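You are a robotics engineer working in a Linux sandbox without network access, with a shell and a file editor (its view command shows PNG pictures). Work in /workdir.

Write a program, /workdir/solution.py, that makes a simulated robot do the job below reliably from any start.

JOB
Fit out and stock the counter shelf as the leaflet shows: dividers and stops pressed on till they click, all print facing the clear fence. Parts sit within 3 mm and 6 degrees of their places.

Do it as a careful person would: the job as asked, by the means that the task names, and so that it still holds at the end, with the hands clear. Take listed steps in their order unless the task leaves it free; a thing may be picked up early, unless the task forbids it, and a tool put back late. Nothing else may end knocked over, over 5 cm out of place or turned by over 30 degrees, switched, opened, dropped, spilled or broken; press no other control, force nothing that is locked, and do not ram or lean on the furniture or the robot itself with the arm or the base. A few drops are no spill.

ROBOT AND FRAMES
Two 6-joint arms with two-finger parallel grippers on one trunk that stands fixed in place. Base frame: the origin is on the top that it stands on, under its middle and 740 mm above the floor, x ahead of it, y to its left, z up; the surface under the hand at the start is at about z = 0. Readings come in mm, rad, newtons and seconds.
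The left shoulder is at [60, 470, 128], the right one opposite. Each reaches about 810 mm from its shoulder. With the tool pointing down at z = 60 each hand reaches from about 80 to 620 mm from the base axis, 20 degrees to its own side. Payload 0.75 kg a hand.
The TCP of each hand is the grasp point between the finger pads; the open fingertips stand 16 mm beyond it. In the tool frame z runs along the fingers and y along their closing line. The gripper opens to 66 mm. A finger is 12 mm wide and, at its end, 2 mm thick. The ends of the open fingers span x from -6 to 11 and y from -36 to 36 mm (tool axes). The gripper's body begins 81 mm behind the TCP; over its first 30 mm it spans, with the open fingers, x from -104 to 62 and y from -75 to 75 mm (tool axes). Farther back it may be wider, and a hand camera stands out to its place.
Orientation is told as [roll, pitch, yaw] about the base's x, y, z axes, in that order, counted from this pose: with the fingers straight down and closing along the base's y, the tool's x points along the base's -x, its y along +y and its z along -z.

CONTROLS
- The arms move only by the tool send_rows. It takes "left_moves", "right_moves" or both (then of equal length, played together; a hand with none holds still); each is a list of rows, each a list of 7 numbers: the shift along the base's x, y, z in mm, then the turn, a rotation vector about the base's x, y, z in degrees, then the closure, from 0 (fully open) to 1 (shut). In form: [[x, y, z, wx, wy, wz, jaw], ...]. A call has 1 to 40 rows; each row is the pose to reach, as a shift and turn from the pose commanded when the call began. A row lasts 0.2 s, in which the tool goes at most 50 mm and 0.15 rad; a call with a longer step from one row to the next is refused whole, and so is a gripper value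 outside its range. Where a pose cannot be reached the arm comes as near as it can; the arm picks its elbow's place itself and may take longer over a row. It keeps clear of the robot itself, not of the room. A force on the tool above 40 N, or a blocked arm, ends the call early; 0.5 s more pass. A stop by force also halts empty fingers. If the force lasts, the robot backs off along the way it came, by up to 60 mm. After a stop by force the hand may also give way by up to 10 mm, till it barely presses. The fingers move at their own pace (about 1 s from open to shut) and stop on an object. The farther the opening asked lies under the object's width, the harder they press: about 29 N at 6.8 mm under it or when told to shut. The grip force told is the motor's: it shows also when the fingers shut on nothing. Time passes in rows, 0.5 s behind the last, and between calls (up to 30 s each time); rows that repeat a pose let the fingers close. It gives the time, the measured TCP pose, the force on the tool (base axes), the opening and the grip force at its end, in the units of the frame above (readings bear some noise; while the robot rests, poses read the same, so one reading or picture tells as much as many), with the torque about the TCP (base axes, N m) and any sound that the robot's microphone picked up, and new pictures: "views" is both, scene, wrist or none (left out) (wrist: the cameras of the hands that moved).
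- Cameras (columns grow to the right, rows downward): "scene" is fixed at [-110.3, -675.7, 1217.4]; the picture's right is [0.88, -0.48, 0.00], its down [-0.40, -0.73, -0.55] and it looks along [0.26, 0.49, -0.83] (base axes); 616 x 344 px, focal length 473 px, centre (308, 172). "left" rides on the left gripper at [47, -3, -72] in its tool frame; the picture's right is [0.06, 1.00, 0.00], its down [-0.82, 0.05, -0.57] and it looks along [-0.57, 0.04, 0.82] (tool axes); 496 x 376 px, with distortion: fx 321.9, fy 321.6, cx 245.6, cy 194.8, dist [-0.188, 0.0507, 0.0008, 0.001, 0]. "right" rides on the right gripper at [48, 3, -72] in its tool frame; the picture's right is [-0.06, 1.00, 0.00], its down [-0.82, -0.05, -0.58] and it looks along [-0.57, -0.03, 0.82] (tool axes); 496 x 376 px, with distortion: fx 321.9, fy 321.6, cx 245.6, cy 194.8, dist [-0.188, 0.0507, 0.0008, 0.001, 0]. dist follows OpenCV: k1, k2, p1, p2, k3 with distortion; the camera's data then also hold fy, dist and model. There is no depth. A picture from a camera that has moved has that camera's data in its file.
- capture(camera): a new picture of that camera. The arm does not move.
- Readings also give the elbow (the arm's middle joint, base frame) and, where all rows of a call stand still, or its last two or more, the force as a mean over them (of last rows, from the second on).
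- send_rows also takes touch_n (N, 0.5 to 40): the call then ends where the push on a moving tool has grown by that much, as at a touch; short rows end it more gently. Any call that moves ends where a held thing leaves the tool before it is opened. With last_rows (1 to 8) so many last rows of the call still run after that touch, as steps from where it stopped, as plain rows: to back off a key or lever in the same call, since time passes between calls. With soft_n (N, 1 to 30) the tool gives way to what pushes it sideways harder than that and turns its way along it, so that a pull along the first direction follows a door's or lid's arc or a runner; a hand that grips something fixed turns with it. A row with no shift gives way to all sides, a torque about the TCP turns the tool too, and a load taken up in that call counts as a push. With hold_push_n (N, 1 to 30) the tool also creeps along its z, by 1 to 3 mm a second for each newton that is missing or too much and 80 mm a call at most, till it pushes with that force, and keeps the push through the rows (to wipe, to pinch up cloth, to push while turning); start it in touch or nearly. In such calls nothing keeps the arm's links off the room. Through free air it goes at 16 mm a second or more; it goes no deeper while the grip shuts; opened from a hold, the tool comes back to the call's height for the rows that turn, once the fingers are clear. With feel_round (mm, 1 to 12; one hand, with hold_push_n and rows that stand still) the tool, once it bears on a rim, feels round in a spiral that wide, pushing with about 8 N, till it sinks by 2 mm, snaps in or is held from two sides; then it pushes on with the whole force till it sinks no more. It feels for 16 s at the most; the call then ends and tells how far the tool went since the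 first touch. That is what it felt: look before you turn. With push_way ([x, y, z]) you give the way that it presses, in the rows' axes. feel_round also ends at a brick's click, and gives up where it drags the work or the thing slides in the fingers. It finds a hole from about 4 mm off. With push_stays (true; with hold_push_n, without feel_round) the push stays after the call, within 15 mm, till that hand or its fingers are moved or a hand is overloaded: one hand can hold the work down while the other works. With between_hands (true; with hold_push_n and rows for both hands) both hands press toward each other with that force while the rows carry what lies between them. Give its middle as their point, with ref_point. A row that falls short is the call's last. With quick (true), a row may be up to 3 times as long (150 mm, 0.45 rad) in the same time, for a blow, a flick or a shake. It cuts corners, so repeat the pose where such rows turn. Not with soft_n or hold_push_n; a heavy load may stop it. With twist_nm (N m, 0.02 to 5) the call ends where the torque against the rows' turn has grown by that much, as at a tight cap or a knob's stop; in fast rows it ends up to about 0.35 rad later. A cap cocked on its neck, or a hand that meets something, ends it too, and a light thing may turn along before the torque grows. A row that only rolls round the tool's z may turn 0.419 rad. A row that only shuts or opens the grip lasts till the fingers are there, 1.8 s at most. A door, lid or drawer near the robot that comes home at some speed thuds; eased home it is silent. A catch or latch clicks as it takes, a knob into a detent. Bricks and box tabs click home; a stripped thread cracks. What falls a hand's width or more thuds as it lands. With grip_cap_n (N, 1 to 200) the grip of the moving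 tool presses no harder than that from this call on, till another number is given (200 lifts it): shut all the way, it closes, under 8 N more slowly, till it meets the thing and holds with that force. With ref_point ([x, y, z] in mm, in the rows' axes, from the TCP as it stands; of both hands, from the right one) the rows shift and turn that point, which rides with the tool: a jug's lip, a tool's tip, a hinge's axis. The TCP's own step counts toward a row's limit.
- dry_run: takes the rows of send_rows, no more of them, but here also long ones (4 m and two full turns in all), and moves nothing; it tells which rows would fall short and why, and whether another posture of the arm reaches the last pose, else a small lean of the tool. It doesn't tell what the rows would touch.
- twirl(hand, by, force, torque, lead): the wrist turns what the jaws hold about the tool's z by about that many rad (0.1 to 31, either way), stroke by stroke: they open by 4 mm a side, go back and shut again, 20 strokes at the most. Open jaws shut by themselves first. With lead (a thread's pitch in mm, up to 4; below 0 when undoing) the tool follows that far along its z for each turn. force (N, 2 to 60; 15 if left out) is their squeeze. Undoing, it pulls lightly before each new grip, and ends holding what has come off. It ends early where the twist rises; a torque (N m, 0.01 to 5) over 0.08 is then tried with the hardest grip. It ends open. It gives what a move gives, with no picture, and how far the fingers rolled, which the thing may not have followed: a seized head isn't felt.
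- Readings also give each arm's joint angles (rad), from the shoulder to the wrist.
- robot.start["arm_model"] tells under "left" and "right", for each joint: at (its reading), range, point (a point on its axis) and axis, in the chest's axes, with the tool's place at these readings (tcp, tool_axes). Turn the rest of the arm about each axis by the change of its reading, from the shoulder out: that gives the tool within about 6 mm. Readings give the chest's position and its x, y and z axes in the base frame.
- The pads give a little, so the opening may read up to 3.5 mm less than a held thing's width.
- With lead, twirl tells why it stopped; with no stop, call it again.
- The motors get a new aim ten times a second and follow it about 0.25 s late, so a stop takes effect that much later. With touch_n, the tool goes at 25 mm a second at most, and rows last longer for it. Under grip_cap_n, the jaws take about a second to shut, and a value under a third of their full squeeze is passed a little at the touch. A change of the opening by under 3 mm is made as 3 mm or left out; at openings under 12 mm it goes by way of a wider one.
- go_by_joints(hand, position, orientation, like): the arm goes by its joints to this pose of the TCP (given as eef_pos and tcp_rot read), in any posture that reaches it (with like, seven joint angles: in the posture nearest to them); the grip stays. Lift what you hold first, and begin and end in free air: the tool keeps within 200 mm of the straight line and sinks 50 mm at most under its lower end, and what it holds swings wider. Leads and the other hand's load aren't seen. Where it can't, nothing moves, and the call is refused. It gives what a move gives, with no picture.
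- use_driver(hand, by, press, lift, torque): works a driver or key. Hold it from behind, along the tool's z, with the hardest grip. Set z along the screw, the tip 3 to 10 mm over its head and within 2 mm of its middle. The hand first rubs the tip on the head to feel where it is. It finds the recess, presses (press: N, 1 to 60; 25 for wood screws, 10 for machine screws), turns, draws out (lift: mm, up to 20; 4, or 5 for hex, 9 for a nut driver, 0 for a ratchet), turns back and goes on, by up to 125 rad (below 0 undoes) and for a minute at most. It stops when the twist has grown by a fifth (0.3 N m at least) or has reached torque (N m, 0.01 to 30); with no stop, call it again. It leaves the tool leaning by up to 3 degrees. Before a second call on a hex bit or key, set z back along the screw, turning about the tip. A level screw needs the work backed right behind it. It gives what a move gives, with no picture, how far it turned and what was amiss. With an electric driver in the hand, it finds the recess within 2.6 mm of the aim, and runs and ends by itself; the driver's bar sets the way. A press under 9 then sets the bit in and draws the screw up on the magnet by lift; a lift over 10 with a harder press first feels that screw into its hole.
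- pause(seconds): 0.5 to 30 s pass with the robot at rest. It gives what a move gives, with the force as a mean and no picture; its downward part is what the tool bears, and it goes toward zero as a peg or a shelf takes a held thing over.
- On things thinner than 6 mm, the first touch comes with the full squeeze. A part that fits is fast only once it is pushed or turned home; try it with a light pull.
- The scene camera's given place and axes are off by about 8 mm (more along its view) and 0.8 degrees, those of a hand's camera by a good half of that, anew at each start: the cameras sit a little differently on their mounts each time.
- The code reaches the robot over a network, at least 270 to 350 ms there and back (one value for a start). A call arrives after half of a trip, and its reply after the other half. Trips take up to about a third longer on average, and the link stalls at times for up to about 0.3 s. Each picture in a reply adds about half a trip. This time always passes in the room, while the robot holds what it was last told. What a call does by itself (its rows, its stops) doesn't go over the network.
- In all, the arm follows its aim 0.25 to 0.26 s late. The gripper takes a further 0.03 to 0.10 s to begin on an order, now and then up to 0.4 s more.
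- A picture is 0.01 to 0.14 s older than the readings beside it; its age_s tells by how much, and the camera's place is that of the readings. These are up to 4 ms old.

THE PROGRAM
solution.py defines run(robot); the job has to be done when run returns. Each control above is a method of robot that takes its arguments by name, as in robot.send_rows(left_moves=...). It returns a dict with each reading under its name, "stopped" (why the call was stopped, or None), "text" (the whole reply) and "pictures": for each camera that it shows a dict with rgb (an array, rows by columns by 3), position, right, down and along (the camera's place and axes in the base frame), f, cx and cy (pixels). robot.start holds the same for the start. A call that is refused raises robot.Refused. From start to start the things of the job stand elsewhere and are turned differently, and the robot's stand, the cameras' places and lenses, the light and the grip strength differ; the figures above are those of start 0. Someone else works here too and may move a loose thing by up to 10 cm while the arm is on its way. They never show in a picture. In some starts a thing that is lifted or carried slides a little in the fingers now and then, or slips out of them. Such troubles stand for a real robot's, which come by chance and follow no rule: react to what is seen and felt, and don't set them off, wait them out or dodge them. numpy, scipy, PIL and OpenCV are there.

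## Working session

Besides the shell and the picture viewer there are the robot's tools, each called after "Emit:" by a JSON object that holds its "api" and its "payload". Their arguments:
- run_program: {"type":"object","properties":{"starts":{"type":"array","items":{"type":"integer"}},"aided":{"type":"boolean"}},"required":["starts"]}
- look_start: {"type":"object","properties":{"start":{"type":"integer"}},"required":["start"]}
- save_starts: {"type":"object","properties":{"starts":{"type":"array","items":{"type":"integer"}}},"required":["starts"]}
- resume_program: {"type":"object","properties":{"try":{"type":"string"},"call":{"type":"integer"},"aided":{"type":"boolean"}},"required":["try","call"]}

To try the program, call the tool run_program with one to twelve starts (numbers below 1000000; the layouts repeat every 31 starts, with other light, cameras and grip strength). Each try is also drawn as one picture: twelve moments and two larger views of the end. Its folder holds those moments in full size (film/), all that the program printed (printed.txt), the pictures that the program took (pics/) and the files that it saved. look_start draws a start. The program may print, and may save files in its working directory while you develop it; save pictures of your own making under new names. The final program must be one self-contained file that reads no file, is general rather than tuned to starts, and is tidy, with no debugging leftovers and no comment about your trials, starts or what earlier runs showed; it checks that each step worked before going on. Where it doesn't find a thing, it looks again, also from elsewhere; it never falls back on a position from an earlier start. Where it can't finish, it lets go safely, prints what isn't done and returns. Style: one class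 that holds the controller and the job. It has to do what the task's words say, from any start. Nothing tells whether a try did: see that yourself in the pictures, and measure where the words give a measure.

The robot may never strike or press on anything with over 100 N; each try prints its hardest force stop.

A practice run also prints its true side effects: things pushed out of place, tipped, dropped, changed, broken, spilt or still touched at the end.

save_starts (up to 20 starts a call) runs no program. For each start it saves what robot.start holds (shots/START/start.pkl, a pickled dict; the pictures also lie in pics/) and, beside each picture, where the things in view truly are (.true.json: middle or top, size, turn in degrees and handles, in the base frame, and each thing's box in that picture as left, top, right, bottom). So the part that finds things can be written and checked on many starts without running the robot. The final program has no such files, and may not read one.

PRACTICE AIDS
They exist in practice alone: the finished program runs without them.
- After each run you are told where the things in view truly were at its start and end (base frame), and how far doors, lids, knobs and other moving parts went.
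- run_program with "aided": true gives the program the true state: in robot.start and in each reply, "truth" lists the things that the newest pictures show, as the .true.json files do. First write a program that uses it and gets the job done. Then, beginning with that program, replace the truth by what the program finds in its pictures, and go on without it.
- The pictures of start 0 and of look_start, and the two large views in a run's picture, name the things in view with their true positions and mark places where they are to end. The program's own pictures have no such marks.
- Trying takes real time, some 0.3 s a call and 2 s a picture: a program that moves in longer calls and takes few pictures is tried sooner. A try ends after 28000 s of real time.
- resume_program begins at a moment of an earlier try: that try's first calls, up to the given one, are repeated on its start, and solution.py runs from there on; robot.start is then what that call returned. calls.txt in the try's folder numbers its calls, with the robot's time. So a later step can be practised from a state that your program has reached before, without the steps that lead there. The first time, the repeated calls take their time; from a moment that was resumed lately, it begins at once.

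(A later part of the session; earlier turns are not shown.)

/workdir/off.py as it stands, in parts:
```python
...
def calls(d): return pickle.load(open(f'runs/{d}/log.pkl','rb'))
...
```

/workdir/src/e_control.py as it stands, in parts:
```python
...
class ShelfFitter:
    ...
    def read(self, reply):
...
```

```bash
cd /workdir && sed -n 251,480p src/f_job.py; cat mk.sh dig.sh; cat dev/log.py dev/opt.py dev/main.py
```

```text
            require(move(taker, self.pose_of(thing) @ grasp.pose @ shift(z=-back)), f'no path to the held {thing.kind}')
            require(self.refit([self.capture(taker)], thing, IN_OTHER_HAND, 14), f'the held {thing.kind} is not seen')
        self.carry(taker, thing, self.close_on(taker, thing, grasp))
        self.let_go(giver, -RISE * self.pose_of(giver)[:3, 2])
        self.park(giver)

    def set_down(self, hand, spot):
        thing = hand.held
        self.approach(hand, spot @ inverse(thing.pose), RISE)
        self.look_at_load(hand, [self.capture(hand)])
        for height in (6, -2):
            self.glide(hand, shift(z=height) @ spot @ inverse(thing.pose), 8)
        self.put(thing, shift(*(self.pose_of(thing) - spot)[:2, 3]) @ spot, None)
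        self.let_go(hand, UP * RISE)

    # ------------------------------------------------------------ fitting

    def over(self, hand, seat, height):
        """The tool's pose that holds its load this high over the seat."""
        return self.shelf.pose @ shift(z=height) @ seat @ inverse(hand.held.pose)

    def height_over(self, thing, seat):
        return (inverse(self.shelf.pose @ seat) @ self.pose_of(thing))[2, 3]

    def call_witness(self, hand, seat):
        """Takes the other hand to where it sees the load and its seat from the side."""
        thing, foot = hand.held, (self.shelf.pose @ seat)[:3, 3]
        T, shape, shelf = self.pose_of(thing), SHAPES[thing.kind], self.shape_of(self.shelf)
        round_load, round_shelf = self.solids(thing), self.solids(self.shelf)

        def worth(view):
            aside = .1 + abs(T[:3, 1] @ unit(view.pose[:3, 3] - foot))
            return aside ** 2 * view_worth(view, shape, T, round_load) * view_worth(view, shelf, self.shelf.pose, round_shelf) ** .5

        return self.look_at(foot + UP * 15, worth)

    def measure(self, hand, witness):
        """Corrects the poses of the shelf and of the hand's load by its own view and, if there is one, the witness's."""
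        own, items = self.capture(hand), (hand.held, self.shelf)
        if len(visible_samples(own, self.shape_of(self.shelf), self.shelf.pose, self.solids(self.shelf))) > 80:
            self.expect(own, self.shelf)
        elif witness and self.register(witness, hand.held):
            self.expect(witness, self.shelf)
        if not (witness and self.register(witness, self.shelf)):
            return self.look_at_load(hand, [own])
        witness.guess = witness.pose
        self.look_at_load(hand, [own, witness])
        bodies = [Record(shape=self.shape_of(item), pose=self.pose_of(item), guess=self.pose_of(item), spread=spread,
                         blockers=self.solids(item)) for item, spread in zip(items, (IN_HAND, NEAR_GUESS))]
        fit_together(own, witness, bodies, self.pose_of(hand) @ shift(*TIP), FREE)
        for item, body in zip(items, bodies):
            self.put(item, body.pose, item.base)

    def press(self, hand, seat, force, sway=0.0):
        """Pushes the load straight down on its seat with this force; the wrist can sway it round a circle meanwhile."""
        q = solve_joints(hand.arm, self.over(hand, seat, self.height_over(hand.held, seat)), hand.q)
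        q = hand.q if q is None else q
        J = jacobian_at(hand.arm, q, hand.held.pose[:3, 3])
        aim = q + hand.lead - J[2] * force / 1000 / STIFFNESS
        circle = [sway * np.array([np.cos(t), np.sin(t)]) for t in np.linspace(0, 2 * np.pi, 11) if sway]
        swayed = [aim + np.r_[0, 0, 0, np.linalg.lstsq(J[:2, 3:5], point, rcond=.1)[0], 0] for point in circle]
        self.send(hand, [aim, *swayed, aim, aim])

    def enter(self, hand, seat, end):
        """Lowers the load into its place, feeling round for it. False if it stays on the rim.

        A panel can go in by the corner at one end first; that is then slid to the end of the slot.
        """
        thing, entry = hand.held, HOLDS[hand.held.kind].entry
        first = tipped(thing.kind, seat, end, 4)
        self.glide(hand, self.over(hand, first, entry + 3), 6)
        self.settle(hand, self.over(hand, first, entry + 3), apply(thing.pose, (end * SHAPES[thing.kind].high[0], 0, 0)))
        self.glide(hand, self.over(hand, first, entry - 4), 3)
        for sway in (0, 2, 3.5):
            if self.height_over(thing, first) > entry - 3.5:
                self.press(hand, first, 7, sway)
        entered = self.clicked or self.height_over(thing, first) < entry - 3.5
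        if entered and end:
            self.glide(hand, self.over(hand, tipped(thing.kind, seat, end, -3), entry - 6), 3)
            self.glide(hand, self.over(hand, seat @ shift(2 * end), entry - 9), 3)
        return entered

    def push_home(self, hand, seat, witness):
        """Presses harder and harder till the load clicks; one that has no catch is lowered till it stands."""
        if hand.held.kind in CLICKING:
            for force in (10, 16, 21, 26, 31, 36, 42, 48):
                if not self.clicked and hand.force[2] < 30:
                    self.press(hand, seat, force, 1.0 * (force > 30))
            return self.clicked
        self.glide(hand, self.over(hand, seat, -2), 4)
        if hand.held.kind in PANELS:
            self.measure(hand, witness and self.capture(witness.hand))
        return self.in_place(hand.held, seat)

    def in_place(self, thing, seat):
        T, (a, b, _) = inverse(self.shelf.pose @ seat) @ self.pose_of(thing), SHAPES[thing.kind].high
        return (norm(T[:2, 3]) < (2.4 if thing.kind in PACK_SIZES else 4.5) and norm(turn_vector(T)) < .085
                and apply(T, rectangle(0, 0, a, b, 0))[:, 2].max() < 6)

    def sits_right(self, thing, seat, views):
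        """Measures a part that has been let go on the shelf, and tells whether it's in its place."""
        self.put(thing, self.pose_of(thing), None)
        views = [view for view in views if view and self.register(view, self.shelf)]
        thing.lost = bool(views) and not self.refit(views, thing, ON_SHELF)
        if not thing.lost:
            self.put(thing, self.pose_of(thing), self.shelf)
        return not thing.lost and self.in_place(thing, seat)

    def insert(self, hand, seat):
        thing, hold = hand.held, HOLDS[hand.held.kind]
        self.approach(hand, self.over(hand, seat, 0), hold.hover)
        self.measure(hand, None)
        if thing.kind in PACK_SIZES:
            self.glide(hand, self.over(hand, seat, hold.hover - 8))
            self.settle(hand, self.over(hand, seat, hold.hover - 8), thing.pose[:3, 3], FAIR)
        require(self.glide(hand, self.over(hand, seat, hold.entry + 9), 8), f'the place of the {thing.kind} is blocked')
        witness, self.clicked = self.call_witness(hand, seat), False
        for end in (0, 1, -1, 0, 1, -1):
            self.measure(hand, witness)
            if self.enter(hand, seat, end * (thing.kind in PANELS)) and self.push_home(hand, seat, witness):
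                break
            self.relax(hand)
            self.glide(hand, self.over(hand, seat, hold.entry + 7), 6)
            witness = witness and self.capture(witness.hand)
        else:
            require(False, f'the {thing.kind} does not go home')
        left_at = inverse(self.shelf.pose) @ self.pose_of(thing)
        thing.base, thing.pose = self.shelf, shift(*(left_at - seat)[:2, 3]) @ seat if thing.kind in PACK_SIZES else seat
        self.let_go(hand, UP * RISE)
        thing.home = self.clicked or self.sits_right(thing, seat, [self.capture(each) for each in self.hands
                                                                   if each is hand or witness])
        require(thing.home, f'the {thing.kind} does not sit right')

    def review(self):
        """Looks over the parts that no catch holds; one that has left its place is no longer home."""
        for thing in self.things:
            if thing.home and thing.kind not in CLICKING:
                seat = min((PLACES[thing.kind][0] @ way for way in EITHER_WAY), key=lambda T: norm(T - thing.pose))
                T, views = thing.pose, []
                for _ in range(2):
                    views.append(self.view_of(thing, views))
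                    thing.base, thing.pose = self.shelf, T
                    if self.sits_right(thing, seat, views):
                        break
                else:
                    thing.home = False

    # ------------------------------------------------------------ the job

    def free_seats(self, kind):
        taken = [thing.pose[0, 3] for thing in self.things if thing.kind == kind and thing.home]
        return [seat for seat in PLACES[kind] if all(abs(seat[0, 3] - x) > 10 for x in taken)]

    def lacking(self):
        """The kinds of part that the first unfinished step of the leaflet still lacks."""
        return next(filter(None, ([kind for kind in step if self.free_seats(kind)] for step in STEPS)), [])

    def pick_cost(self, kind):
        return cheapest(hold for thing in self.next_of(kind) if thing.kind == kind for hold in self.beginnings(thing)).cost

    def advance(self, kind):
        """Brings one part to its place, or a step nearer to that."""
        way = self.plan(kind)
        hand, thing = way.first.hand, way.thing
        if thing.home:
            return self.slide_shelf(hand, thing, way.first.grasp, way.spot)
        if hand.held is None:
            self.pick_up(hand, thing, way.first.grasp)
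        if way.spot is not None:
            return self.set_down(hand, way.spot)
        if way.last.hand is not hand:
            self.hand_over(hand, way.last)
        return way.last.seat is None or self.insert(way.last.hand, way.last.seat)

    def recover(self):
        """After a trouble: notes what has left the fingers, lifts the hands clear and looks for what is lost."""
        self.setbacks += [self.attempt] if self.attempt else []
        for hand in self.hands:
            if hand.held and not self.grips(hand):
                self.lose(hand.held)
                hand.held = None
            if lowest(self.pose_of(hand) @ hand_solids(hand)) < FLOOR:
                self.relax(hand)
                self.glide(hand, shift(z=RISE) @ self.pose_of(hand))
        for widely in (False, True):
            for thing in self.things:
                if thing.lost and (thing.kind not in PLACES or thing.kind in self.lacking()):
                    self.search_again(thing, widely)

    def fit_next(self):
        self.attempt, kinds = None, self.lacking()
        self.advance(min(kinds, key=self.pick_cost) if kinds[1:] else kinds[0])
        if kinds[0] in PRINTED and not any(self.free_seats(kind) for kind in kinds):
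            self.review()

    def put_down_loads(self):
        """Sets down what the hands still hold: a panel in its holder, anything else on the table."""
        for hand in self.hands:
            if hand.held and hand.held.kind in PANELS:
                self.set_down(hand, self.holder.pose @ RACKED[hand.held.kind])
            elif hand.held:
                self.set_down(hand, self.way_aside(hand.held).spot)

    def succeeds(self, action):
        try:
            action()
        except (RuntimeError, self.robot.Refused) as trouble:
            print(f'Trouble: {trouble}.')
            return False
        return True

    def work(self):
        patience, fitted = PATIENCE * self.succeeds(self.survey), 0
        while patience > 0 and self.lacking():
            patience -= 1
            if not self.succeeds(self.fit_next):
                self.succeeds(self.recover)
            if (count := sum(thing.home for thing in self.things)) > fitted:
                patience, fitted = PATIENCE, count
        self.succeeds(self.put_down_loads)
        for hand in self.hands:
            self.succeeds(lambda hand=hand: self.park(hand))
        undone = [f'{count} x {kind}' for kind in PLACES if (count := len(self.free_seats(kind)))]
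        print(f'Not done: {", ".join(undone)}.' if undone else 'The shelf is fitted out and stocked.')


def run(robot):
    ShelfFitter(robot).work()
#!/bin/bash
# mk.sh [RESUME tuple] [ONLY tuple]
cd /workdir; echo "RESUME=${1:-None}; ONLY=${2:-None}" > dev/opt.py; python3 build.py dev/log.py dev/opt.py dev/main.py $3
#!/bin/bash
# dig.sh RUN : digest
for d in /workdir/runs/$1*; do echo "## $(basename $d): $(grep -E '^plan' $d/say.txt | sed -E 's/plan\(([a-z]{2})[a-z]*\) -> way\(([0-9]+)\.[0-9] (.).*(meet|spot).*/\1:\3\2\4/; s/plan\(([a-z]{2})[a-z]*\) -> way\(([0-9]+)\.[0-9] (.).*/\1:\3\2/; s/meet/H/; s/spot/S/' | tr '\n' ' ')"
grep -E "TROUBLE|FAILED|END|Error|-> False|send .* False|sits_right" $d/say.txt | sed 's/^ *//; s/  */ /g' | cut -c1-150 | uniq | head -${2:-25}; done
import pickle, time
np.set_printoptions(precision=1,suppress=True,linewidth=200)
class Rec:
    """records all calls and replies"""
    def __init__(s,robot):
        s.r=robot; s.start=robot.start; s.Refused=robot.Refused; s.calls=[('start',{},robot.start)]; s.truth={}; s.npic=0
    def __getattr__(s,name):
        f=getattr(s.r,name)
        def g(**kw):
            r=f(**kw); s.calls.append((name,kw,r)); s.npic+=len(r.get('pictures') or {}); return r
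        return g
    def save(s): pickle.dump(s.calls,open('log.pkl','wb'))
def true_things(r):
    t=r.get('truth') or []
    return t if isinstance(t,list) else t['things']
LOGF=[None]
def say(*a):
    if LOGF[0] is None: LOGF[0]=open('say.txt','w')
    print(*a,file=LOGF[0],flush=True)
def save_state(j,name='state.pkl'):
    for v in j.views: v.slopes=v.tints=None
    pickle.dump({k:v for k,v in vars(j).items() if k not in('robot','reply')},open(name,'wb'))
def load_state(path,robot):
    j=ShelfFitter.__new__(ShelfFitter); vars(j).update(pickle.load(open(path,'rb'))); j.robot=robot; j.read(robot.start); return j
KIND={'counter shelf':'shelf','front fence':'fence','header board':'header','dish bar pack':'green','freshener pack':'blue','rose soap pack':'red','lane divider':'divider','back stop':'stop','panel holder':'holder'}
def true_pose(t):
    k=KIND.get(t['name']); c=t['centre']
    if k=='stop': return shift(*c)@about('z',t['yaw'])@about('x',t['tilt'])@shift(z=-21)
    return shift(c[0],c[1],t['foot_top_z'][0])@about('z',t['yaw']+(90 if k=='divider' else 0))
def layout(C):
    out=[]
    for n,k,r in C:
        for t in true_things(r):
            if not any(o['name']==t['name'] and norm(np.array(o['centre'])-t['centre'])<5 for o in out): out.append(t)
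    return out
def shot(view,name): cv2.imwrite(name+'.png',view.rgb[...,::-1])
RESUME=None; ONLY=None
import traceback, os, functools
def fmt(a):
    if isinstance(a,Record):
        if hasattr(a,'arm'): return a.name
        if hasattr(a,'kind'): return a.kind
        if hasattr(a,'rgb'): return f'view{getattr(a,"n","")}'
        if hasattr(a,'tips'): return f'g(x{a.tips[0]:.0f} c{a.cost:.1f})'
        if hasattr(a,'first'): return f'way({a.cost:.1f} '+' > '.join(h.hand.name+fmt(h.grasp) for h in (a.first,a.last) if h)+(' meet' if a.last and a.last.hand is not a.first.hand else '')+(' spot'+fmt(a.spot) if a.spot is not None else '')+')'
        return '?'
    if isinstance(a,np.ndarray): return str(a[:3,3].round().astype(int)) if a.shape==(4,4) else ''
    if callable(a) or isinstance(a,(list,tuple)): return ''
    return str(a)
def instrument(j,rec,stop_at=None):
    depth=[0]; t0=time.time()
    def truth_of(th):
        T=true_things(rec.calls[-1][2]); S=[t for t in T if t['name']=='counter shelf']; P=[t for t in T if KIND.get(t['name'])==th.kind]
        if not S or not P: return ''
        c=apply(j.pose_of(th),SHAPES[th.kind].middle); t=min(P,key=lambda t:norm(c-t['centre']))
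        return f'true {apply(inverse(true_pose(S[0])),t["centre"])} yaw {(t["yaw"]-S[0]["yaw"]+180)%360-180:.0f} tilt {t.get("tilt")}'
    def wrap(name,before=True):
        f=getattr(j,name)
        def g(*a,**k):
            if before: say('  '*depth[0]+f'{name}('+' '.join(map(fmt,a))+f') #{len(rec.calls)-1+rec.base} t{j.reply["t"]:.0f} r{time.time()-t0:.0f}')
            depth[0]+=1
            try: r=f(*a,**k)
            except RuntimeError as e:
                if not hasattr(e,'told'): e.told=1; say('  '*depth[0]+'TROUBLE',e)
                raise
            finally: depth[0]-=1
            x=''
            if name=='register': x=f' {last[0].score:.2f}/{last[0].count}'
            if name=='sits_right': x=f' {(inverse(j.shelf.pose)@j.pose_of(a[0])-a[1])[:3,3]} '+truth_of(a[0])
            if not before or (r is not None): say('  '*depth[0]+f'{name}('+('' if before else ' '.join(map(fmt,a)))+') -> '+fmt(r)+x)
            return r
        setattr(j,name,g)
    for n in ('survey','pick_up','hand_over','set_down','slide_shelf','insert','recover','search_again','read_print','review','put_down_loads'): wrap(n)
    for n in ('plan','enter','push_home','sits_right','register'): wrap(n,False)
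    cap=j.capture
    def capture(hand):
        v=cap(hand); v.n=rec.npic; v.truth=true_things(rec.calls[-1][2]); return v
    j.capture=capture
    last=[None]; bf=best_fit
    def best_fit_(*a,**k): last[0]=bf(*a,**k); return last[0]
    globals()['best_fit']=best_fit_
    rf=j.refit
    def refit(views,thing,spread,tries=8):
        view=views[0]; T=j.pose_of(thing); shape=j.shape_of(thing); bl=j.solids(thing); r=rf(views,thing,spread,tries); f=last[0]; d=difference(f.pose@shift(*shape.middle),T@shift(*shape.middle))
        if VERBOSE or not r: say('  '*depth[0]+f'refit {thing.kind} v{view.n}{view.hand.name[0]} {f.score:.2f}/{f.count}',d[:3],np.degrees(d[3:]),'' if r else 'FAILED')
        im=view.__dict__.setdefault('im',view.rgb[...,::-1].copy())
        for p in project(view,apply(f.pose,shape.points[visible_samples(view,shape,f.pose,bl)]))[0]: cv2.circle(im,tuple(np.round(p).astype(int).tolist()),0,(0,255,255) if r else (0,0,255),-1)
        cv2.imwrite(f'v{view.n}.jpg',im,[1,92]); return r
    j.refit=refit
    snd=j.send
    def send(hand,aims,**o):
        r=snd(hand,aims,**o); x=j.reply
        if not r or x.get('heard'): say('  '*depth[0]+'send',hand.name,r,x['stopped'],x.get('heard'),hand.force,'OOR' if 'out of reach' in x['text'] else '',f'#{len(rec.calls)-1+rec.base}')
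        return r
    j.send=send
    ms=j.measure
    def measure(hand,w):
        dump(j,f'm{rec.npic+1}.pkl',rec) if KEEP else 0
        ms(hand,w); th=hand.held; rel=inverse(j.shelf.pose)@j.pose_of(th); s=''
        s=truth_of(th)
        if w is not None:
            im=w.rgb[...,::-1].copy()
            for it in (th,j.shelf):
                sh=j.shape_of(it); Tt=j.pose_of(it)
                for p in project(w,apply(Tt,sh.points[visible_samples(w,sh,Tt,j.solids(it))]))[0]: cv2.circle(im,tuple(np.round(p).astype(int).tolist()),0,(0,255,255),-1)
            cv2.imwrite(f'v{w.n}.jpg',im,[1,92])
        say('  '*depth[0]+'measure',fmt(w),apply(rel,SHAPES[th.kind].middle),np.degrees(turn_vector(rel)),s)
    j.measure=measure
    for n in ('glide','press','settle'):
        def mk(n):
            f=getattr(j,n)
            def g(hand,*a,**k):
                n0=len(rec.calls); r=f(hand,*a,**k)
                if hand.held and VERBOSE:
                    rel=inverse(j.shelf.pose)@j.pose_of(hand.held); seat=min(PLACES[hand.held.kind],key=lambda s:abs(s[0,3]-rel[0,3])); d=rel[:3,3]-seat[:3,3]
                    if norm(d)<32: say('  '*depth[0]+n,a[1:] if n=='press' else len(rec.calls)-n0,d,f'yaw {(heading(rel)-heading(seat)+90)%180-90:.2f} F',hand.force)
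                return r
            setattr(j,n,g)
        mk(n)
    adv=j.advance
    def advance(kind):
        n=len(rec.calls)-1+rec.base; say(f'== {kind} #{n}'); dump(j,f'state{n}.pkl',rec); return adv(kind)
    j.advance=advance
VERBOSE=True; KEEP=True
def dump(j,name,rec):
    if not os.path.exists('views.pkl'):
        for v in j.views: v.slopes=v.tints=None
        pickle.dump([{**vars(v),'hand':v.hand.name} for v in j.views],open('views.pkl','wb'))
    pickle.dump(({k:v for k,v in vars(j).items() if k not in('robot','reply','views') and not callable(v)},rec.npic),open(name,'wb'))
def restore(d,n,robot):
    j=ShelfFitter.__new__(ShelfFitter); st,npic=pickle.load(open(f'{d}/state{n}.pkl','rb')); vars(j).update({'permitted':{},'attempt':None,'setbacks':[],**st}); j.robot=robot
    j.views=[Record(**{**v,'hand':j.hands[v['hand']=='right']}) for v in pickle.load(open(f'{d}/views.pkl','rb'))]
    if robot is not None: robot.base=n; robot.npic=npic; j.read(robot.start)
    return j
def run(robot):
    rec=Rec(robot); rec.base=0
    try:
        if RESUME: j=restore('/workdir/runs/'+RESUME[0],RESUME[1],rec); j.survey=lambda:None
        else: j=ShelfFitter(rec)
        instrument(j,rec)
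        if ONLY: STEPS[:]=[s for s in STEPS if s[0] in ONLY]
        j.work()
        say('END',{k:len(j.free_seats(k)) for k in PLACES if j.free_seats(k)},len(rec.calls),rec.npic,j.reply['t'])
    except Exception: say(traceback.format_exc()); print("CRASH")
    finally: rec.save()
```

```bash
cd /workdir && cat tr.py off.py; ls runs | tail -10; grep -n -A25 "== fence" runs/035_start8/say.txt | head -60
```

```text
"""tr.py run first last name: true poses of a kind over calls"""
exec(open('off.py').read())
d,a,b,*kinds=sys.argv[1:]; C=calls(d); last=None
for n in range(int(a),int(b)):
    name,kw,r=C[n]; o=[(KIND.get(t['name']),t['centre'],t['yaw'],t['tilt']) for t in true_things(r) if KIND.get(t['name']) in kinds]
    h=[k for k in kw if k.endswith('moves')]; h=h[0][:-6] if h else kw.get('camera','')
    print(n,name[:4],h,len(kw.get(h+'_moves',[])),r.get('t'),r.get(h+'_eef_pos'),r.get(h+'_opening'),r.get(h+'_contact_force'),r.get('heard') or '',(r.get('stopped') or '')[:70],o if o!=last else ''); last=o
exec(open('data.py').read())
exec(open('dev/log.py').read()); RESUME=ONLY=None; exec(open('dev/main.py').read())
def calls(d): return pickle.load(open(f'runs/{d}/log.pkl','rb'))
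def view_of(j,C,n,base=0):
    """the view with picture number n; j's readings are set to that moment"""
    k=base
    for name,kw,r in C[1:]:
        if name=='send_rows': j.read(r)
        if name=='capture':
            k+=1
            if k==n:
                j.robot=Replay(None); j.robot.next=r; v=ShelfFitter.capture(j,j.hands[kw['camera']=='right']); v.n=n; v.truth=true_things(r); return v
def crop(v,items,centre,r=45,s=6):
    im=cv2.resize(v.rgb[...,::-1],None,fx=s,fy=s,interpolation=cv2.INTER_CUBIC)
    for sh,T,bl in items:
        for p in project(v,apply(T,sh.points[visible_samples(v,sh,T,bl)]))[0]: cv2.circle(im,tuple(np.round((p+.5)*s-.5).astype(int).tolist()),1,(0,255,255),-1)
    c=project(v,np.array(centre,float))[0]; x,y=np.clip(c-r,0,(496-2*r,376-2*r)).astype(int)
    return im[y*s:(y+2*r)*s,x*s:(x+2*r)*s]
class Dry:
    Refused=KeyError
    def dry_run(s,**k): return {'text':'ok'}
def at(d,n):
    j=restore('runs/'+d,n,None); j.robot=Dry(); return j
033_start2
034_start2
035_start10
035_start11
035_start12
035_start13
035_start6
035_start7
035_start8
035_start9
228:== fence #451
229-plan(fence) -> way(10.7 rightg(x85 c5.3) > rightg(x85 c5.3))
230-pick_up(right fence g(x85 c5.3)) #459 t929 r640
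231-  refit holder v102r 0.73/194 [0.1 2.2 2. ] [ 0.3 -0.3 -0.1] 
232-  refit holder v103r 0.74/158 [ 0.7  1.2 -0.8] [-0.5 -0.2  0.1] 
233-insert(right [  0 -64  18]) #471 t963 r650
234-  send right False stopped in row 7 (right hand): the held thing left the tool; the commanded pose is now the measured one None [2.3 2.1 0.3]  #472
235-  TROUBLE the right hand has not got through
236-recover() #472 t965 r651
237-  search_again(fence False) #472 t965 r651
238-  search_again(fence True) #480 t990 r661
239:== fence #575
240-  TROUBLE a fence was not found
241-recover() #575 t1209 r735
242-  search_again(fence False) #575 t1209 r735
243-  search_again(fence True) #581 t1228 r742
244:== fence #676
245-  TROUBLE a fence was not found
246-recover() #676 t1447 r819
247-  search_again(fence False) #676 t1447 r819
248-  search_again(fence True) #682 t1466 r827
249:== fence #777
250-  TROUBLE a fence was not found
251-recover() #777 t1685 r904
252-  search_again(fence False) #777 t1685 r904
253-  search_again(fence True) #783 t1704 r911
254:== fence #878
255-  TROUBLE a fence was not found
256-recover() #878 t1922 r984
257-  search_again(fence False) #878 t1922 r984
258-  search_again(fence True) #884 t1941 r992
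259:== fence #979
260-  TROUBLE a fence was not found
261-recover() #979 t2160 r1068
262-  search_again(fence False) #979 t2160 r1068
263-  search_again(fence True) #985 t2179 r1075
264:== fence #1080
265-  TROUBLE a fence was not found
266-recover() #1080 t2398 r1148
267-  search_again(fence False) #1080 t2398 r1148
268-  search_again(fence True) #1086 t2417 r1156
269:== fence #1181
270-  TROUBLE a fence was not found
271-recover() #1181 t2636 r1231
272-  search_again(fence False) #1181 t2636 r1231
273-  search_again(fence True) #1187 t2655 r1237
274:== fence #1282
275-  TROUBLE a fence was not found
276-recover() #1282 t2874 r1312
277-  search_again(fence False) #1282 t2874 r1312
278-  search_again(fence True) #1288 t2893 r1319
279:== fence #1383
280-  TROUBLE a fence was not found
281-recover() #1383 t3112 r1393
282-  search_again(fence False) #1383 t3112 r1393
283-  search_again(fence True) #1389 t3131 r1400
284:== fence #1484
285-  TROUBLE a fence was not found
286-recover() #1484 t3350 r1475
287-  search_again(fence False) #1484 t3350 r1475
```

```bash
cd /workdir && for d in runs/0[23]*; do grep -H "left the\|slid\|slip" $d/say.txt 2>/dev/null | cut -c1-220; done
```

```text
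runs/027_start2/say.txt:    send right False stopped in row 7 (right hand): the held thing left the tool; the commanded pose is now the measured one None [1.2 0.8 1. ]  #477
runs/031_start2/say.txt:  send right False stopped in row 16 (right hand): the held thing left the tool; the commanded pose is now the measured one thud [ 0.5 -0.4 -0.6]  #881
runs/035_start11/say.txt:  send right False stopped in row 6 (right hand): the held thing left the tool; the commanded pose is now the measured one None [ 0.1  0.9 -1.6]  #585
runs/035_start12/say.txt:slide_shelf(left stop g(x0 c1.8) [195  12   1]) #188 t417 r266
runs/035_start12/say.txt:  send left False stopped in row 6 (left hand): the held thing left the tool; the commanded pose is now the measured one None [-1.2 -0.2 -2. ]  #292
runs/035_start6/say.txt:  send left False stopped in row 7 (left hand): the held thing left the tool; the commanded pose is now the measured one None [-0.2  0.1 -1.9]  #413
runs/035_start6/say.txt:  send right False stopped in row 7 (right hand): the held thing left the tool; the commanded pose is now the measured one thud [-0.9 -2.6 -2.1]  #697
runs/035_start8/say.txt:  send right False stopped in row 7 (right hand): the held thing left the tool; the commanded pose is now the measured one None [2.3 2.1 0.3]  #472
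```

```bash
cd /workdir && python3 tr.py 035_start8 462 482 fence holder header; ls runs/035_start8 | head -30; ls runs/035_start8/film
```

```text
462 send right 2 950.8 [378.5, -361.9, 79.8] 15.5 [1.5, -3.6, 1.2]   [('fence', [393.0, -264.0, 25.0], -99.0, 1), ('header', [436.0, -270.0, 77.0], -99.0, 4), ('holder', [416.0, -268.0, 13.0], -99.0, 1)]
463 capt right 0 None None None None   
464 send right 3 953.0 [372.4, -352.7, 72.8] 15.1 [2.1, -0.1, -1.0]   [('fence', [393.0, -264.0, 25.0], -99.0, 0), ('header', [440.0, -271.0, 76.0], -99.0, 0), ('holder', [416.0, -268.0, 13.0], -99.0, 0)]
465 send right 2 954.2 [373.5, -355.1, 72.3] 15.1 [3.3, 0.4, -1.1]   
466 send right 2 955.4 [375.2, -357.3, 71.5] 15.1 [1.3, 0.4, -0.8]   
467 capt right 0 None None None None   
468 send right 5 957.9 [375.2, -356.8, 43.9] 15.1 [0.0, 1.0, 1.3]   
469 send right 2 959.4 [375.1, -356.7, 43.8] 2.9 [-0.3, 1.2, 3.1]   [('fence', [393.0, -264.0, 25.0], -99.0, 1), ('header', [440.0, -271.0, 76.0], -99.0, 0), ('holder', [416.0, -268.0, 13.0], -99.0, 0)]
470 send right 2 960.6 [375.0, -356.6, 43.7] 2.9 [-0.1, -0.6, 3.6]   
471 send right 6 962.6 [374.8, -359.2, 82.4] 2.9 [0.1, 0.7, -2.8]   [('fence', [393.0, -265.0, 64.0], -99.0, 1), ('header', [440.0, -271.0, 76.0], -99.0, 0), ('holder', [416.0, -268.0, 13.0], -99.0, 0)]
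472 send right 10 965.0 [254.4, -224.6, 143.0] 0.0 [2.3, 2.1, 0.3]  stopped in row 7 (right hand): the held thing left the tool; the comma [('fence', [367.0, -229.0, 34.0], -106.0, 4), ('header', [413.0, -239.0, 76.0], -106.0, 0), ('holder', [391.0, -233.0, 13.0], -106.0, 0)]
473 send right 15 968.9 [325.3, -525.8, 327.5] 0.0 [-2.8, 0.4, -2.8]   [('fence', [367.0, -229.0, 34.0], -106.0, 4), ('header', [413.0, -239.0, 76.0], -106.0, 0)]
474 send right 33 976.7 [283.9, -103.7, 147.7] 0.0 [-1.7, -2.8, -1.6]   [('fence', [367.0, -229.0, 34.0], -106.0, 4), ('header', [413.0, -239.0, 76.0], -106.0, 0), ('holder', [391.0, -233.0, 13.0], -106.0, 0)]
475 send right 2 978.7 [284.6, -102.4, 147.1] 65.9 [-0.9, -1.9, 0.3]   
476 capt right 0 None None None None   
477 send right 28 985.9 [190.3, -201.1, 218.3] 65.9 [1.8, 2.4, 1.0]   
478 capt right 0 None None None None   
479 send right 11 989.8 [294.1, -330.3, 262.3] 65.9 [-0.2, 0.1, -2.5]   
480 capt right 0 None None None None   
481 send right 16 994.3 [324.5, -525.2, 327.1] 65.9 [-1.7, 0.0, -3.2]   [('fence', [367.0, -229.0, 34.0], -106.0, 4), ('header', [413.0, -239.0, 76.0], -106.0, 0)]
calls.txt
film
film.png
log.pkl
m101.pkl
m53.pkl
m55.pkl
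m61.pkl
m63.pkl
m69.pkl
m71.pkl
m77.pkl
m79.pkl
m82.pkl
m84.pkl
m90.pkl
m92.pkl
m94.pkl
m96.pkl
m99.pkl
pics
printed.txt
say.txt
solution.py
state105.pkl
state1080.pkl
state1181.pkl
state1282.pkl
state1383.pkl
state1484.pkl
00_0s.png
01_81s.png
02_146s.png
03_328s.png
04_678s.png
05_933s.png
06_1291s.png
07_1595s.png
08_2180s.png
09_2976s.png
10_3302s.png
11_3826s.png
```

```bash
cd /workdir && cat > x1.py <<'E'
exec(open('off.py').read())
for d,n in (('035_start8',472),('035_start11',585),('035_start12',292),('035_start6',413),('035_start6',697)):
    C=calls(d)
    print('##',d,n)
    for k in (n-1,n):
        name,kw,r=C[k]
        h=[k for k in kw if k.endswith('moves')][0]
        print(k,len(kw[h]),np.round(kw[h][:8],0)[:,:6].tolist()); print('   ',r['text'][:200].replace('\n',' | ')); print('  ',r['t'],r[h[:-6]+'_eef_pos'],r[h[:-6]+'_opening'])
E
python3 x1.py
```

```text
## 035_start8 472
471 6 [[5.0, 0.0, 17.0, 0.0, -1.0, -0.0], [5.0, -0.0, 25.0, 0.0, -1.0, -1.0], [5.0, -0.0, 33.0, -0.0, -1.0, -1.0], [5.0, -1.0, 41.0, -0.0, -2.0, -1.0], [5.0, -1.0, 49.0, -0.0, -2.0, -1.0], [5.0, -1.0, 49.0, -0.0, -2.0, -1.0]]
    t: 962.6 | left_eef_pos: [339.1, 513.1, 340.3] | left_tcp_rot: [-0.037, -0.023, -0.042] | left_contact_force: [1.2, -0.4, -0.1] | left_moment: [-0.02, 0.0, 0.01] | left_opening: 13.7 | left_grip_force: 0.0 | left_j
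   962.6 [374.8, -359.2, 82.4] 2.9
472 10 [[1.0, -1.0, 38.0, -0.0, -0.0, -0.0], [-13.0, 25.0, 51.0, -1.0, -0.0, 1.0], [-37.0, 55.0, 50.0, -2.0, -0.0, 2.0], [-62.0, 84.0, 51.0, -2.0, -1.0, 4.0], [-90.0, 109.0, 53.0, -2.0, -1.0, 5.0], [-121.0, 131.0, 54.0, -2.0, -2.0, 7.0], [-154.0, 149.0, 56.0, -1.0, -3.0, 8.0], [-179.0, 160.0, 45.0, -0.0, -3.0, 9.0]]
    t: 965.0 | left_eef_pos: [339.0, 513.1, 340.3] | left_tcp_rot: [-0.037, -0.023, -0.042] | left_contact_force: [0.6, -0.1, 0.7] | left_moment: [-0.01, -0.03, 0.01] | left_opening: 13.7 | left_grip_force: 0.1 | left_
   965.0 [254.4, -224.6, 143.0] 0.0
## 035_start11 585
584 2 [[0.0, 0.0, 0.0, 0.0, 0.0, 0.0], [0.0, 0.0, 0.0, 0.0, 0.0, 0.0]]
    t: 1083.0 | left_eef_pos: [327.1, 515.3, 341.9] | left_tcp_rot: [-0.036, 0.044, 0.012] | left_contact_force: [1.5, -0.6, 0.1] | left_mean force: [0.69, -0.18, 0.47] | left_moment: [-0.02, -0.04, 0.04] | left_open
   1083.0 [269.7, -219.5, 70.3] 44.6
585 6 [[3.0, 3.0, 17.0, 1.0, -1.0, -0.0], [2.0, 3.0, 25.0, 1.0, -1.0, -0.0], [2.0, 3.0, 33.0, 1.0, -1.0, -0.0], [2.0, 2.0, 41.0, 1.0, -1.0, -0.0], [2.0, 2.0, 49.0, 1.0, -1.0, -0.0], [2.0, 2.0, 49.0, 1.0, -1.0, -0.0]]
    t: 1084.9 | left_eef_pos: [327.0, 515.3, 341.9] | left_tcp_rot: [-0.036, 0.044, 0.012] | left_contact_force: [0.4, 0.0, 0.1] | left_moment: [0.01, -0.03, 0.04] | left_opening: 55.4 | left_grip_force: 0.0 | left_joi
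   1084.9 [269.1, -220.4, 110.6] 18.5
## 035_start12 292
291 2 [[0.0, 0.0, 0.0, 0.0, 0.0, 0.0], [0.0, 0.0, 0.0, 0.0, 0.0, 0.0]]
    t: 642.9 | left_eef_pos: [497.1, 42.0, 22.1] | left_tcp_rot: [0.114, 0.146, -2.862] | left_contact_force: [4.0, -3.3, 2.5] | left_mean force: [2.89, -3.27, 1.91] | left_moment: [0.05, -0.01, -0.02] | left_opening
   642.9 [497.1, 42.0, 22.1] 31.7
292 6 [[1.0, -1.0, 19.0, -1.0, -1.0, -1.0], [0.0, -1.0, 27.0, -1.0, -1.0, -1.0], [0.0, -1.0, 35.0, -1.0, -1.0, -1.0], [0.0, -2.0, 43.0, -1.0, -1.0, -1.0], [0.0, -1.0, 51.0, -1.0, -1.0, -1.0], [0.0, -1.0, 51.0, -1.0, -1.0, -1.0]]
    t: 645.2 | left_eef_pos: [495.6, 43.9, 60.7] | left_tcp_rot: [0.1, 0.136, -2.874] | left_contact_force: [-1.2, -0.2, -2.0] | left_moment: [0.0, -0.02, 0.01] | left_opening: 0.0 | left_grip_force: 7.5 | left_joint a
   645.2 [495.6, 43.9, 60.7] 0.0
## 035_start6 413
412 2 [[0.0, 0.0, 0.0, 0.0, 0.0, 0.0], [0.0, 0.0, 0.0, 0.0, 0.0, 0.0]]
    t: 774.2 | left_eef_pos: [230.8, 241.6, 49.0] | left_tcp_rot: [0.019, -0.017, 3.007] | left_contact_force: [-0.3, -0.5, 4.6] | left_mean force: [0.04, -0.22, 5.22] | left_moment: [0.04, 0.01, 0.04] | left_opening
   774.2 [230.8, 241.6, 49.0] 2.0
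413 7 [[3.0, -4.0, 15.0, -1.0, -1.0, -0.0], [3.0, -4.0, 22.0, -1.0, -1.0, -0.0], [3.0, -4.0, 28.0, -1.0, -1.0, -0.0], [3.0, -3.0, 35.0, -1.0, -1.0, -0.0], [2.0, -3.0, 42.0, -1.0, -1.0, -0.0], [2.0, -3.0, 48.0, -1.0, -1.0, -0.0], [2.0, -3.0, 48.0, -1.0, -1.0, -0.0]]
    t: 776.2 | left_eef_pos: [230.4, 241.8, 88.9] | left_tcp_rot: [0.018, -0.023, 3.002] | left_contact_force: [-0.2, 0.1, -1.9] | left_moment: [-0.06, 0.02, -0.02] | left_opening: 0.0 | left_grip_force: 17.2 | left_jo
   776.2 [230.4, 241.8, 88.9] 0.0
## 035_start6 697
696 6 [[2.0, 3.0, 14.0, 1.0, -1.0, -0.0], [2.0, 3.0, 22.0, 1.0, -1.0, -0.0], [2.0, 3.0, 30.0, 1.0, -1.0, -0.0], [2.0, 3.0, 38.0, 1.0, -1.0, -0.0], [2.0, 3.0, 46.0, 1.0, -1.0, -0.0], [2.0, 3.0, 46.0, 1.0, -1.0, -0.0]]
    t: 1250.9 | left_eef_pos: [333.2, 511.2, 349.5] | left_tcp_rot: [-0.016, -0.028, -0.011] | left_contact_force: [1.3, 0.6, 1.2] | left_moment: [0.0, 0.02, 0.02] | left_opening: 65.3 | left_grip_force: 0.1 | left_joi
   1250.9 [148.4, -319.4, 108.2] 44.6
697 18 [[0.0, 0.0, 40.0, -0.0, -0.0, 0.0], [3.0, 10.0, 50.0, -1.0, 0.0, -5.0], [9.0, 23.0, 54.0, -1.0, -0.0, -12.0], [15.0, 36.0, 57.0, -2.0, -0.0, -19.0], [20.0, 50.0, 60.0, -2.0, -1.0, -26.0], [26.0, 63.0, 62.0, -2.0, -1.0, -32.0], [31.0, 77.0, 64.0, -2.0, -1.0, -39.0], [35.0, 91.0, 65.0, -2.0, -2.0, -46.0]]
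    t: 1253.3 | left_eef_pos: [333.0, 511.2, 349.5] | left_tcp_rot: [-0.016, -0.028, -0.011] | left_contact_force: [1.2, 0.4, 0.4] | left_moment: [0.03, 0.02, 0.02] | left_opening: 65.3 | left_grip_force: 0.0 | left_jo
   1253.3 [177.2, -253.1, 172.3] 0.0
```

```bash
cd /workdir && grep -n -A60 "== blue" runs/035_start9/say.txt | cut -c1-170 | head -120; grep -n "blue" runs/035_start9/say.txt | head -3
```

```text
281:== blue #648
282-  read_print(blue) #648 t1131 r740
283-    refit blue v125r 0.72/141 [-7.8 -1.5 -3.4] [-0.2  0.8  3.5] 
284-plan(blue) -> way(0.2 rightg(x0 c0.1) > rightg(x0 c0.1))
285-pick_up(right blue g(x0 c0.1)) #668 t1145 r749
286-  refit blue v126r 0.69/109 [11.2  2.  -1.9] [-0.2  0.2 -0. ] 
287-  refit blue v127r 0.53/111 [9.5 1.5 0.7] [-0.6  0.6 -1. ] 
288-  send right False stopped in row 3 (right hand): the force on the tool passed its limit at 53 N (the readings are from after the stop); the commanded pose is now the
289-  TROUBLE the way to the blue is blocked
290-recover() #674 t1162 r754
291:== blue #674
292-plan(blue) -> way(0.9 rightg(x0 c0.4) > rightg(x0 c0.4))
293-pick_up(right blue g(x0 c0.4)) #690 t1162 r757
294-  refit blue v128r 0.68/64 [-2.9 -4.9  0.7] [ 0.1 -0.2 -3.2] 
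295-  refit blue v129r 0.78/103 [ 1.6  0.9 -0.3] [ 0.8 -0.5  0.1] 
296-insert(right [ 10 -33  18]) #699 t1180 r762
297-  refit shelf v130r 0.77/395 [ 0.3 -0.8 -0.8] [-0.1 -0.   0. ] 
298-  refit blue v130r 0.64/48 [-0.3 -0.7  2.9] [-1.4  0.1 -0.1] 
299-  measure None [  9.7 -32.3 130.4] [-0.5 -3.2  0.3] true [  6. -32. 138.] yaw 90 tilt 3
300-  glide 1 [ 0.9  0.2 20.8] yaw -0.44 F [ 0.7 -0.1  0.9]
301-  refit shelf v132r 0.71/542 [ 0.2 -0.3  0.4] [-0.1 -0.1 -0. ] 
302-  register(view131 shelf) -> True 0.72/878
303-  refit blue v132r 0.47/172 [-0.2  1.   7.9] [ 1.2  1.5 -0.6] 
304-  measure view131 [ 10.5 -33.   90.1] [-1.9  1.4 -0.9] true [  8. -33.  90.] yaw 89 tilt 1
305-    glide 1 [-0.7  2.  14.7] yaw 0.04 F [ 0.8 -0.4 -0.6]
306-    settle 4 [ 0.2  0.1 14. ] yaw 0.14 F [-1.1 -3.1 -0.4]
307-    glide 1 [-2.8  1.3 10.4] yaw -0.13 F [-1.1 -0.5  8.1]
308-    press (7, 0) [-2.7  1.2 10.4] yaw -0.01 F [-0.5  1.4  5.8]
309-    press (7, 2) [-1.7  1.1 10.6] yaw 0.14 F [ 0.4 -1.   6.6]
310-    press (7, 3.5) [-1.2  1.1 10.5] yaw 0.29 F [0.2 0.6 4.8]
311-  enter(right [ 10 -33  18] 0) -> False
312-  glide 1 [ 0.3  1.2 16.1] yaw 0.05 F [ 1.3 -0.8 -4. ]
313-  refit shelf v134r 0.71/470 [-0.3 -0.3 -0.3] [-0.   0.3  0. ] 
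314-  register(view133 shelf) -> True 0.71/860
315-  refit blue v134r 0.56/173 [ 0.7 -0.2 -0. ] [-0.2  0.  -0.3] 
316-  measure view133 [ 10.5 -30.3  79.4] [ 0.4 -0.5  0.1] true [  7. -31.  79.] yaw 90 tilt 1
317-    glide 1 [-2.9 -0.6 17.7] yaw -0.18 F [ 2.   3.9 -0.8]
318-    settle 1 [-0.2 -0.4 14.1] yaw -0.06 F [ 1.7  3.8 -1. ]
319-    glide 1 [1.1 0.4 7.7] yaw 0.22 F [0.5 0.2 0.8]
320-    press (7, 0) [ 5.1 -0.2  2.3] yaw 0.13 F [0.3 1.6 1.1]
321-  enter(right [ 10 -33  18] 0) -> True
322-    glide 1 [0.5 0.1 0.4] yaw -0.02 F [ 0.2 -1.5  9.3]
323-  push_home(right [ 10 -33  18] view133) -> True
324-    register(view135 shelf) -> True 0.73/871
325-    register(view136 shelf) -> True 0.72/728
326-    refit blue v135l 0.52/161 [ 1.8  1.5 -0. ] [-0.   0.4  0.1] 
327-  sits_right(blue [ 10 -33  18] ) -> True [-1.   1.7 -0. ] true [  7. -33.  63.] yaw 90 tilt 0
328-review() #731 t1238 r803
329-    register(view137 shelf) -> True 0.74/1066
330-    refit fence v137r 0.89/129 [-0.4  0.3 -0.5] [ 0.  -0.   0.1] 
331-  sits_right(fence [  0 -64  18] ) -> True [-0.4  0.5 -0.2] true [ -1. -64.  35.] yaw 0 tilt 0
332-    register(view138 shelf) -> True 0.71/898
333-    refit green v138l 0.92/150 [-0.5 -0.2 -0.5] [-0.  -0.3 -0.2] 
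334-  sits_right(green [-79 -33  18] ) -> True [ 1.1 -0.2 -0.5] true [-78. -32.  52.] yaw 0 tilt 0
335-    register(view139 shelf) -> True 0.76/1209
336-    refit blue v139r 0.49/144 [-3.   2.9 -2.4] [ 0.5  0.2 -4.4] 
337-  sits_right(blue [ 10 -33  18] ) -> False [-4.3 -1.5 -2.5] true [  7. -33.  63.] yaw 90 tilt 0
338-    register(view139 shelf) -> True 0.76/1206
339-    register(view140 shelf) -> True 0.74/1196
340-    refit blue v139r 0.49/281 [-4.5  3.6 -4.3] [ 0.6  0.3 -1.6] 
341-  sits_right(blue [ 10 -33  18] ) -> False [-5.  -3.1 -4.3] true [  7. -33.  63.] yaw 90 tilt 0
342-    register(view141 shelf) -> True 0.68/1080
343-    refit red v141r 0.87/148 [-0.2  0.7 -1.1] [-0.2 -0.   0.2] 
344-  sits_right(red [ 89 -33  18] ) -> True [-0.6 -0.9 -0.9] true [ 88. -33.  56.] yaw 0 tilt 0
345:== blue #745
346-plan(blue) -> way(0.0 rightg(x0 c0.0) > rightg(x0 c0.0))
347-pick_up(right blue g(x0 c0.0)) #745 t1294 r841
348-  refit blue v142r 0.65/90 [-3.5 -4.2 -5.6] [ 0.5 -0.2  1.5] 
349-  refit blue v143r 0.63/96 [ 0.4 -0.3 -0. ] [-0.6 -0.4  0. ] 
350-  glide 1 [ 1.9 -5.  24.5] yaw 0.11 F [ 0.3  0.6 -3.2]
351-insert(right [ 10 -33  18]) #755 t1318 r849
352-  refit shelf v144r 0.64/327 [ 0.6  0.8 -0.1] [0.1 0.2 0.1] 
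353-  refit blue v144r 0.39/119 [-0.4  0.7  2.5] [ 0.8  0.3 -0.5] FAILED
354-  refit blue v144r 0.53/109 [ 0.5 -4.   1.9] [-4.3 -0.9 -0.3] 
355-  measure None [ 13.5 -35.3 134. ] [ 0.8 -4.3 -0. ] true [  4. -34. 143.] yaw 90 tilt 1
356-  glide 1 [ 1.4  0.9 21.4] yaw -0.26 F [0.9 1.1 0.7]
357-  refit shelf v146r 0.69/379 [-0.2  0.1  0.3] [-0.1 -0.2  0. ] 
358-  register(view145 shelf) -> True 0.74/1292
359-  refit blue v146r 0.37/202 [0.2 2.2 1.4] [ 2.2 -0.3  0.1] FAILED
360-  refit blue v146r 0.43/182 [ 0.1 -5.6 -3.3] [-5.8 -0.5  0.2] 
361-  measure view145 [ 17.7 -31.6  79.6] [ 0.7 -5.9 -0.1] true [  4. -31.  93.] yaw 90 tilt 4
362-    glide 1 [ 5.6  2.2 14.3] yaw -0.56 F [ 1.8 -0.3  0.5]
363-    settle 8 [ 0.  -1.5 14.2] yaw 0.21 F [ 0.1 -0.9  1.6]
364-    glide 1 [-0.2 -0.5  6.1] yaw 0.01 F [-0.3 -3.9  1.7]
365-  enter(right [ 10 -33  18] 0) -> True
366-    glide 1 [-0.5  0.3  0. ] yaw -0.21 F [-0.2 -3.7  2.4]
367-  push_home(right [ 10 -33  18] view145) -> True
368-    register(view147 shelf) -> True 0.71/1298
369-    register(view148 shelf) -> True 0.62/722
370-    refit blue v147l 0.31/202 [ 0.4 -2.3  0.9] [ 0.6  0.2 -0.3] FAILED
371-  sits_right(blue [ 10 -33  18] ) -> False [-0.5  0.3  0. ] true [ 13. -25.  72.] yaw 92 tilt 20
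372-  TROUBLE the blue does not sit right
373-recover() #779 t1357 r881
374-  search_again(blue False) #779 t1357 r881
375-  search_again(blue True) #790 t1395 r894
376:== blue #885
377-  TROUBLE a blue was not found
378-recover() #885 t1616 r967
379-  search_again(blue False) #885 t1616 r967
380-  search_again(blue True) #893 t1641 r977
381:== blue #988
382-  TROUBLE a blue was not found
383-recover() #988 t1863 r1055
384-  search_again(blue False) #988 t1863 r1055
385-  search_again(blue True) #996 t1888 r1064
386:== blue #1091
387-  TROUBLE a blue was not found
388-recover() #1091 t2110 r1139
389-  search_again(blue False) #1091 t2110 r1139
390-  search_again(blue True) #1099 t2135 r1148
391:== blue #1194
392-  TROUBLE a blue was not found
393-recover() #1194 t2357 r1225
394-  search_again(blue False) #1194 t2357 r1225
395-  search_again(blue True) #1202 t2383 r1233
396:== blue #1297
397-  TROUBLE a blue was not found
398-recover() #1297 t2604 r1310
399-  search_again(blue False) #1297 t2604 r1310
400-  search_again(blue True) #1305 t2629 r1319
11:  refit blue v47r 0.48/186 [-3.8  8.8 -5.3] [ 0.5 -0.8 -0. ] 
281:== blue #648
282:  read_print(blue) #648 t1131 r740
```

```bash
cd /workdir && cat mont.py; cd runs/035_start9 && python3 -c "
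import cv2,numpy as np
ims=[cv2.imread(f'v{n}.jpg') for n in (47,125,126,127,128,129)]
cv2.imwrite('/workdir/v/a.png',np.vstack([np.hstack(ims[:3]),np.hstack(ims[3:])]))"; sed -n 1,22p say.txt | cut -c1-150
```

```text
import sys,cv2,numpy as np,glob
def mont(files,dst,cols=3,s=1,rot=False,crop=None):
    ims=[]
    for f in files:
        im=cv2.imread(f) if isinstance(f,str) else f
        if crop: im=im[crop[1]:crop[3],crop[0]:crop[2]]
        if rot: im=np.ascontiguousarray(im[::-1,::-1])
        im=cv2.resize(im,None,fx=s,fy=s,interpolation=cv2.INTER_CUBIC if s>=1 else cv2.INTER_AREA)
        if isinstance(f,str): cv2.putText(im,'/'.join(f.split('/')[-3::2])[:-4],(2,12),0,.45,(0,255,255),1)
        ims.append(im)
    H=max(i.shape[0] for i in ims);W=max(i.shape[1] for i in ims)
    rows=(len(ims)+cols-1)//cols
    o=np.zeros((rows*H,cols*W,3),np.uint8)
    for k,im in enumerate(ims): o[k//cols*H:k//cols*H+im.shape[0],k%cols*W:k%cols*W+im.shape[1]]=im
    cv2.imwrite(dst,o)
if __name__=='__main__':
    a=sys.argv
    mont(a[5:],a[1],int(a[2]),float(a[3]),a[4]=='r')
survey() #0 t0 r0
  refit holder v38r 0.83/616 [-1.1  0.2  0.7] [-0.1  0.4 -0. ] 
  refit divider v39l 0.81/272 [ 0.7  1.4 -1.8] [0.4 0.4 0.3] 
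  refit divider v40l 0.77/272 [ 0.1 -1.3 -2.8] [ 0.  -0.2  0.1] 
  refit divider v41l 0.75/240 [ 2.6 -1.   1.3] [-0.7  0.1  0.2] 
  refit divider v42l 0.77/239 [2.7 0.2 0.2] [-0.6  0.3  0.6] 
  refit stop v43r 0.82/160 [-0.7 -0.5 -0.3] [-0.2  0.8  1.2] 
  refit stop v44l 0.79/166 [-0.4  1.3 -0. ] [ 0.  -0.1  0.1] 
  refit stop v45l 0.84/160 [0.6 1.7 0.9] [-0.2  0.4  0.2] 
  refit green v46r 0.89/204 [ 1.2 -1.  -2. ] [-0.1  0.   0.3] 
  refit blue v47r 0.48/186 [-3.8  8.8 -5.3] [ 0.5 -0.8 -0. ] 
  refit red v48r 0.87/189 [ 0.8  0.3 -1. ] [ 0.1  0.5 -0. ] 
== stop #107
plan(stop) -> way(8.0 leftg(x0 c0.0) > rightg(x0 c0.0) meet)
pick_up(left stop g(x0 c0.0)) #108 t261 r202
  refit stop v49l 0.76/116 [ 0.6 -1.5  2.1] [-0.9  0.4 -0. ] 
  refit stop v50l 0.80/116 [-0.2 -0.2 -0.2] [-0.9  0.  -0.3] 
hand_over(left ?) #121 t289 r209
  refit stop v51l 0.77/83 [-0.1  0.5  1.7] [ 1.5 -0.2  0.2] 
  refit stop v52r 0.70/131 [-1.5 -4.2 -2.5] [ 0.2 -0.4 -0.4] 
  refit stop v53r 0.73/103 [ 0.5  0.9 -1. ] [-0.   0.2 -0.8] 
insert(right [89  1 18]) #136 t317 r222
```

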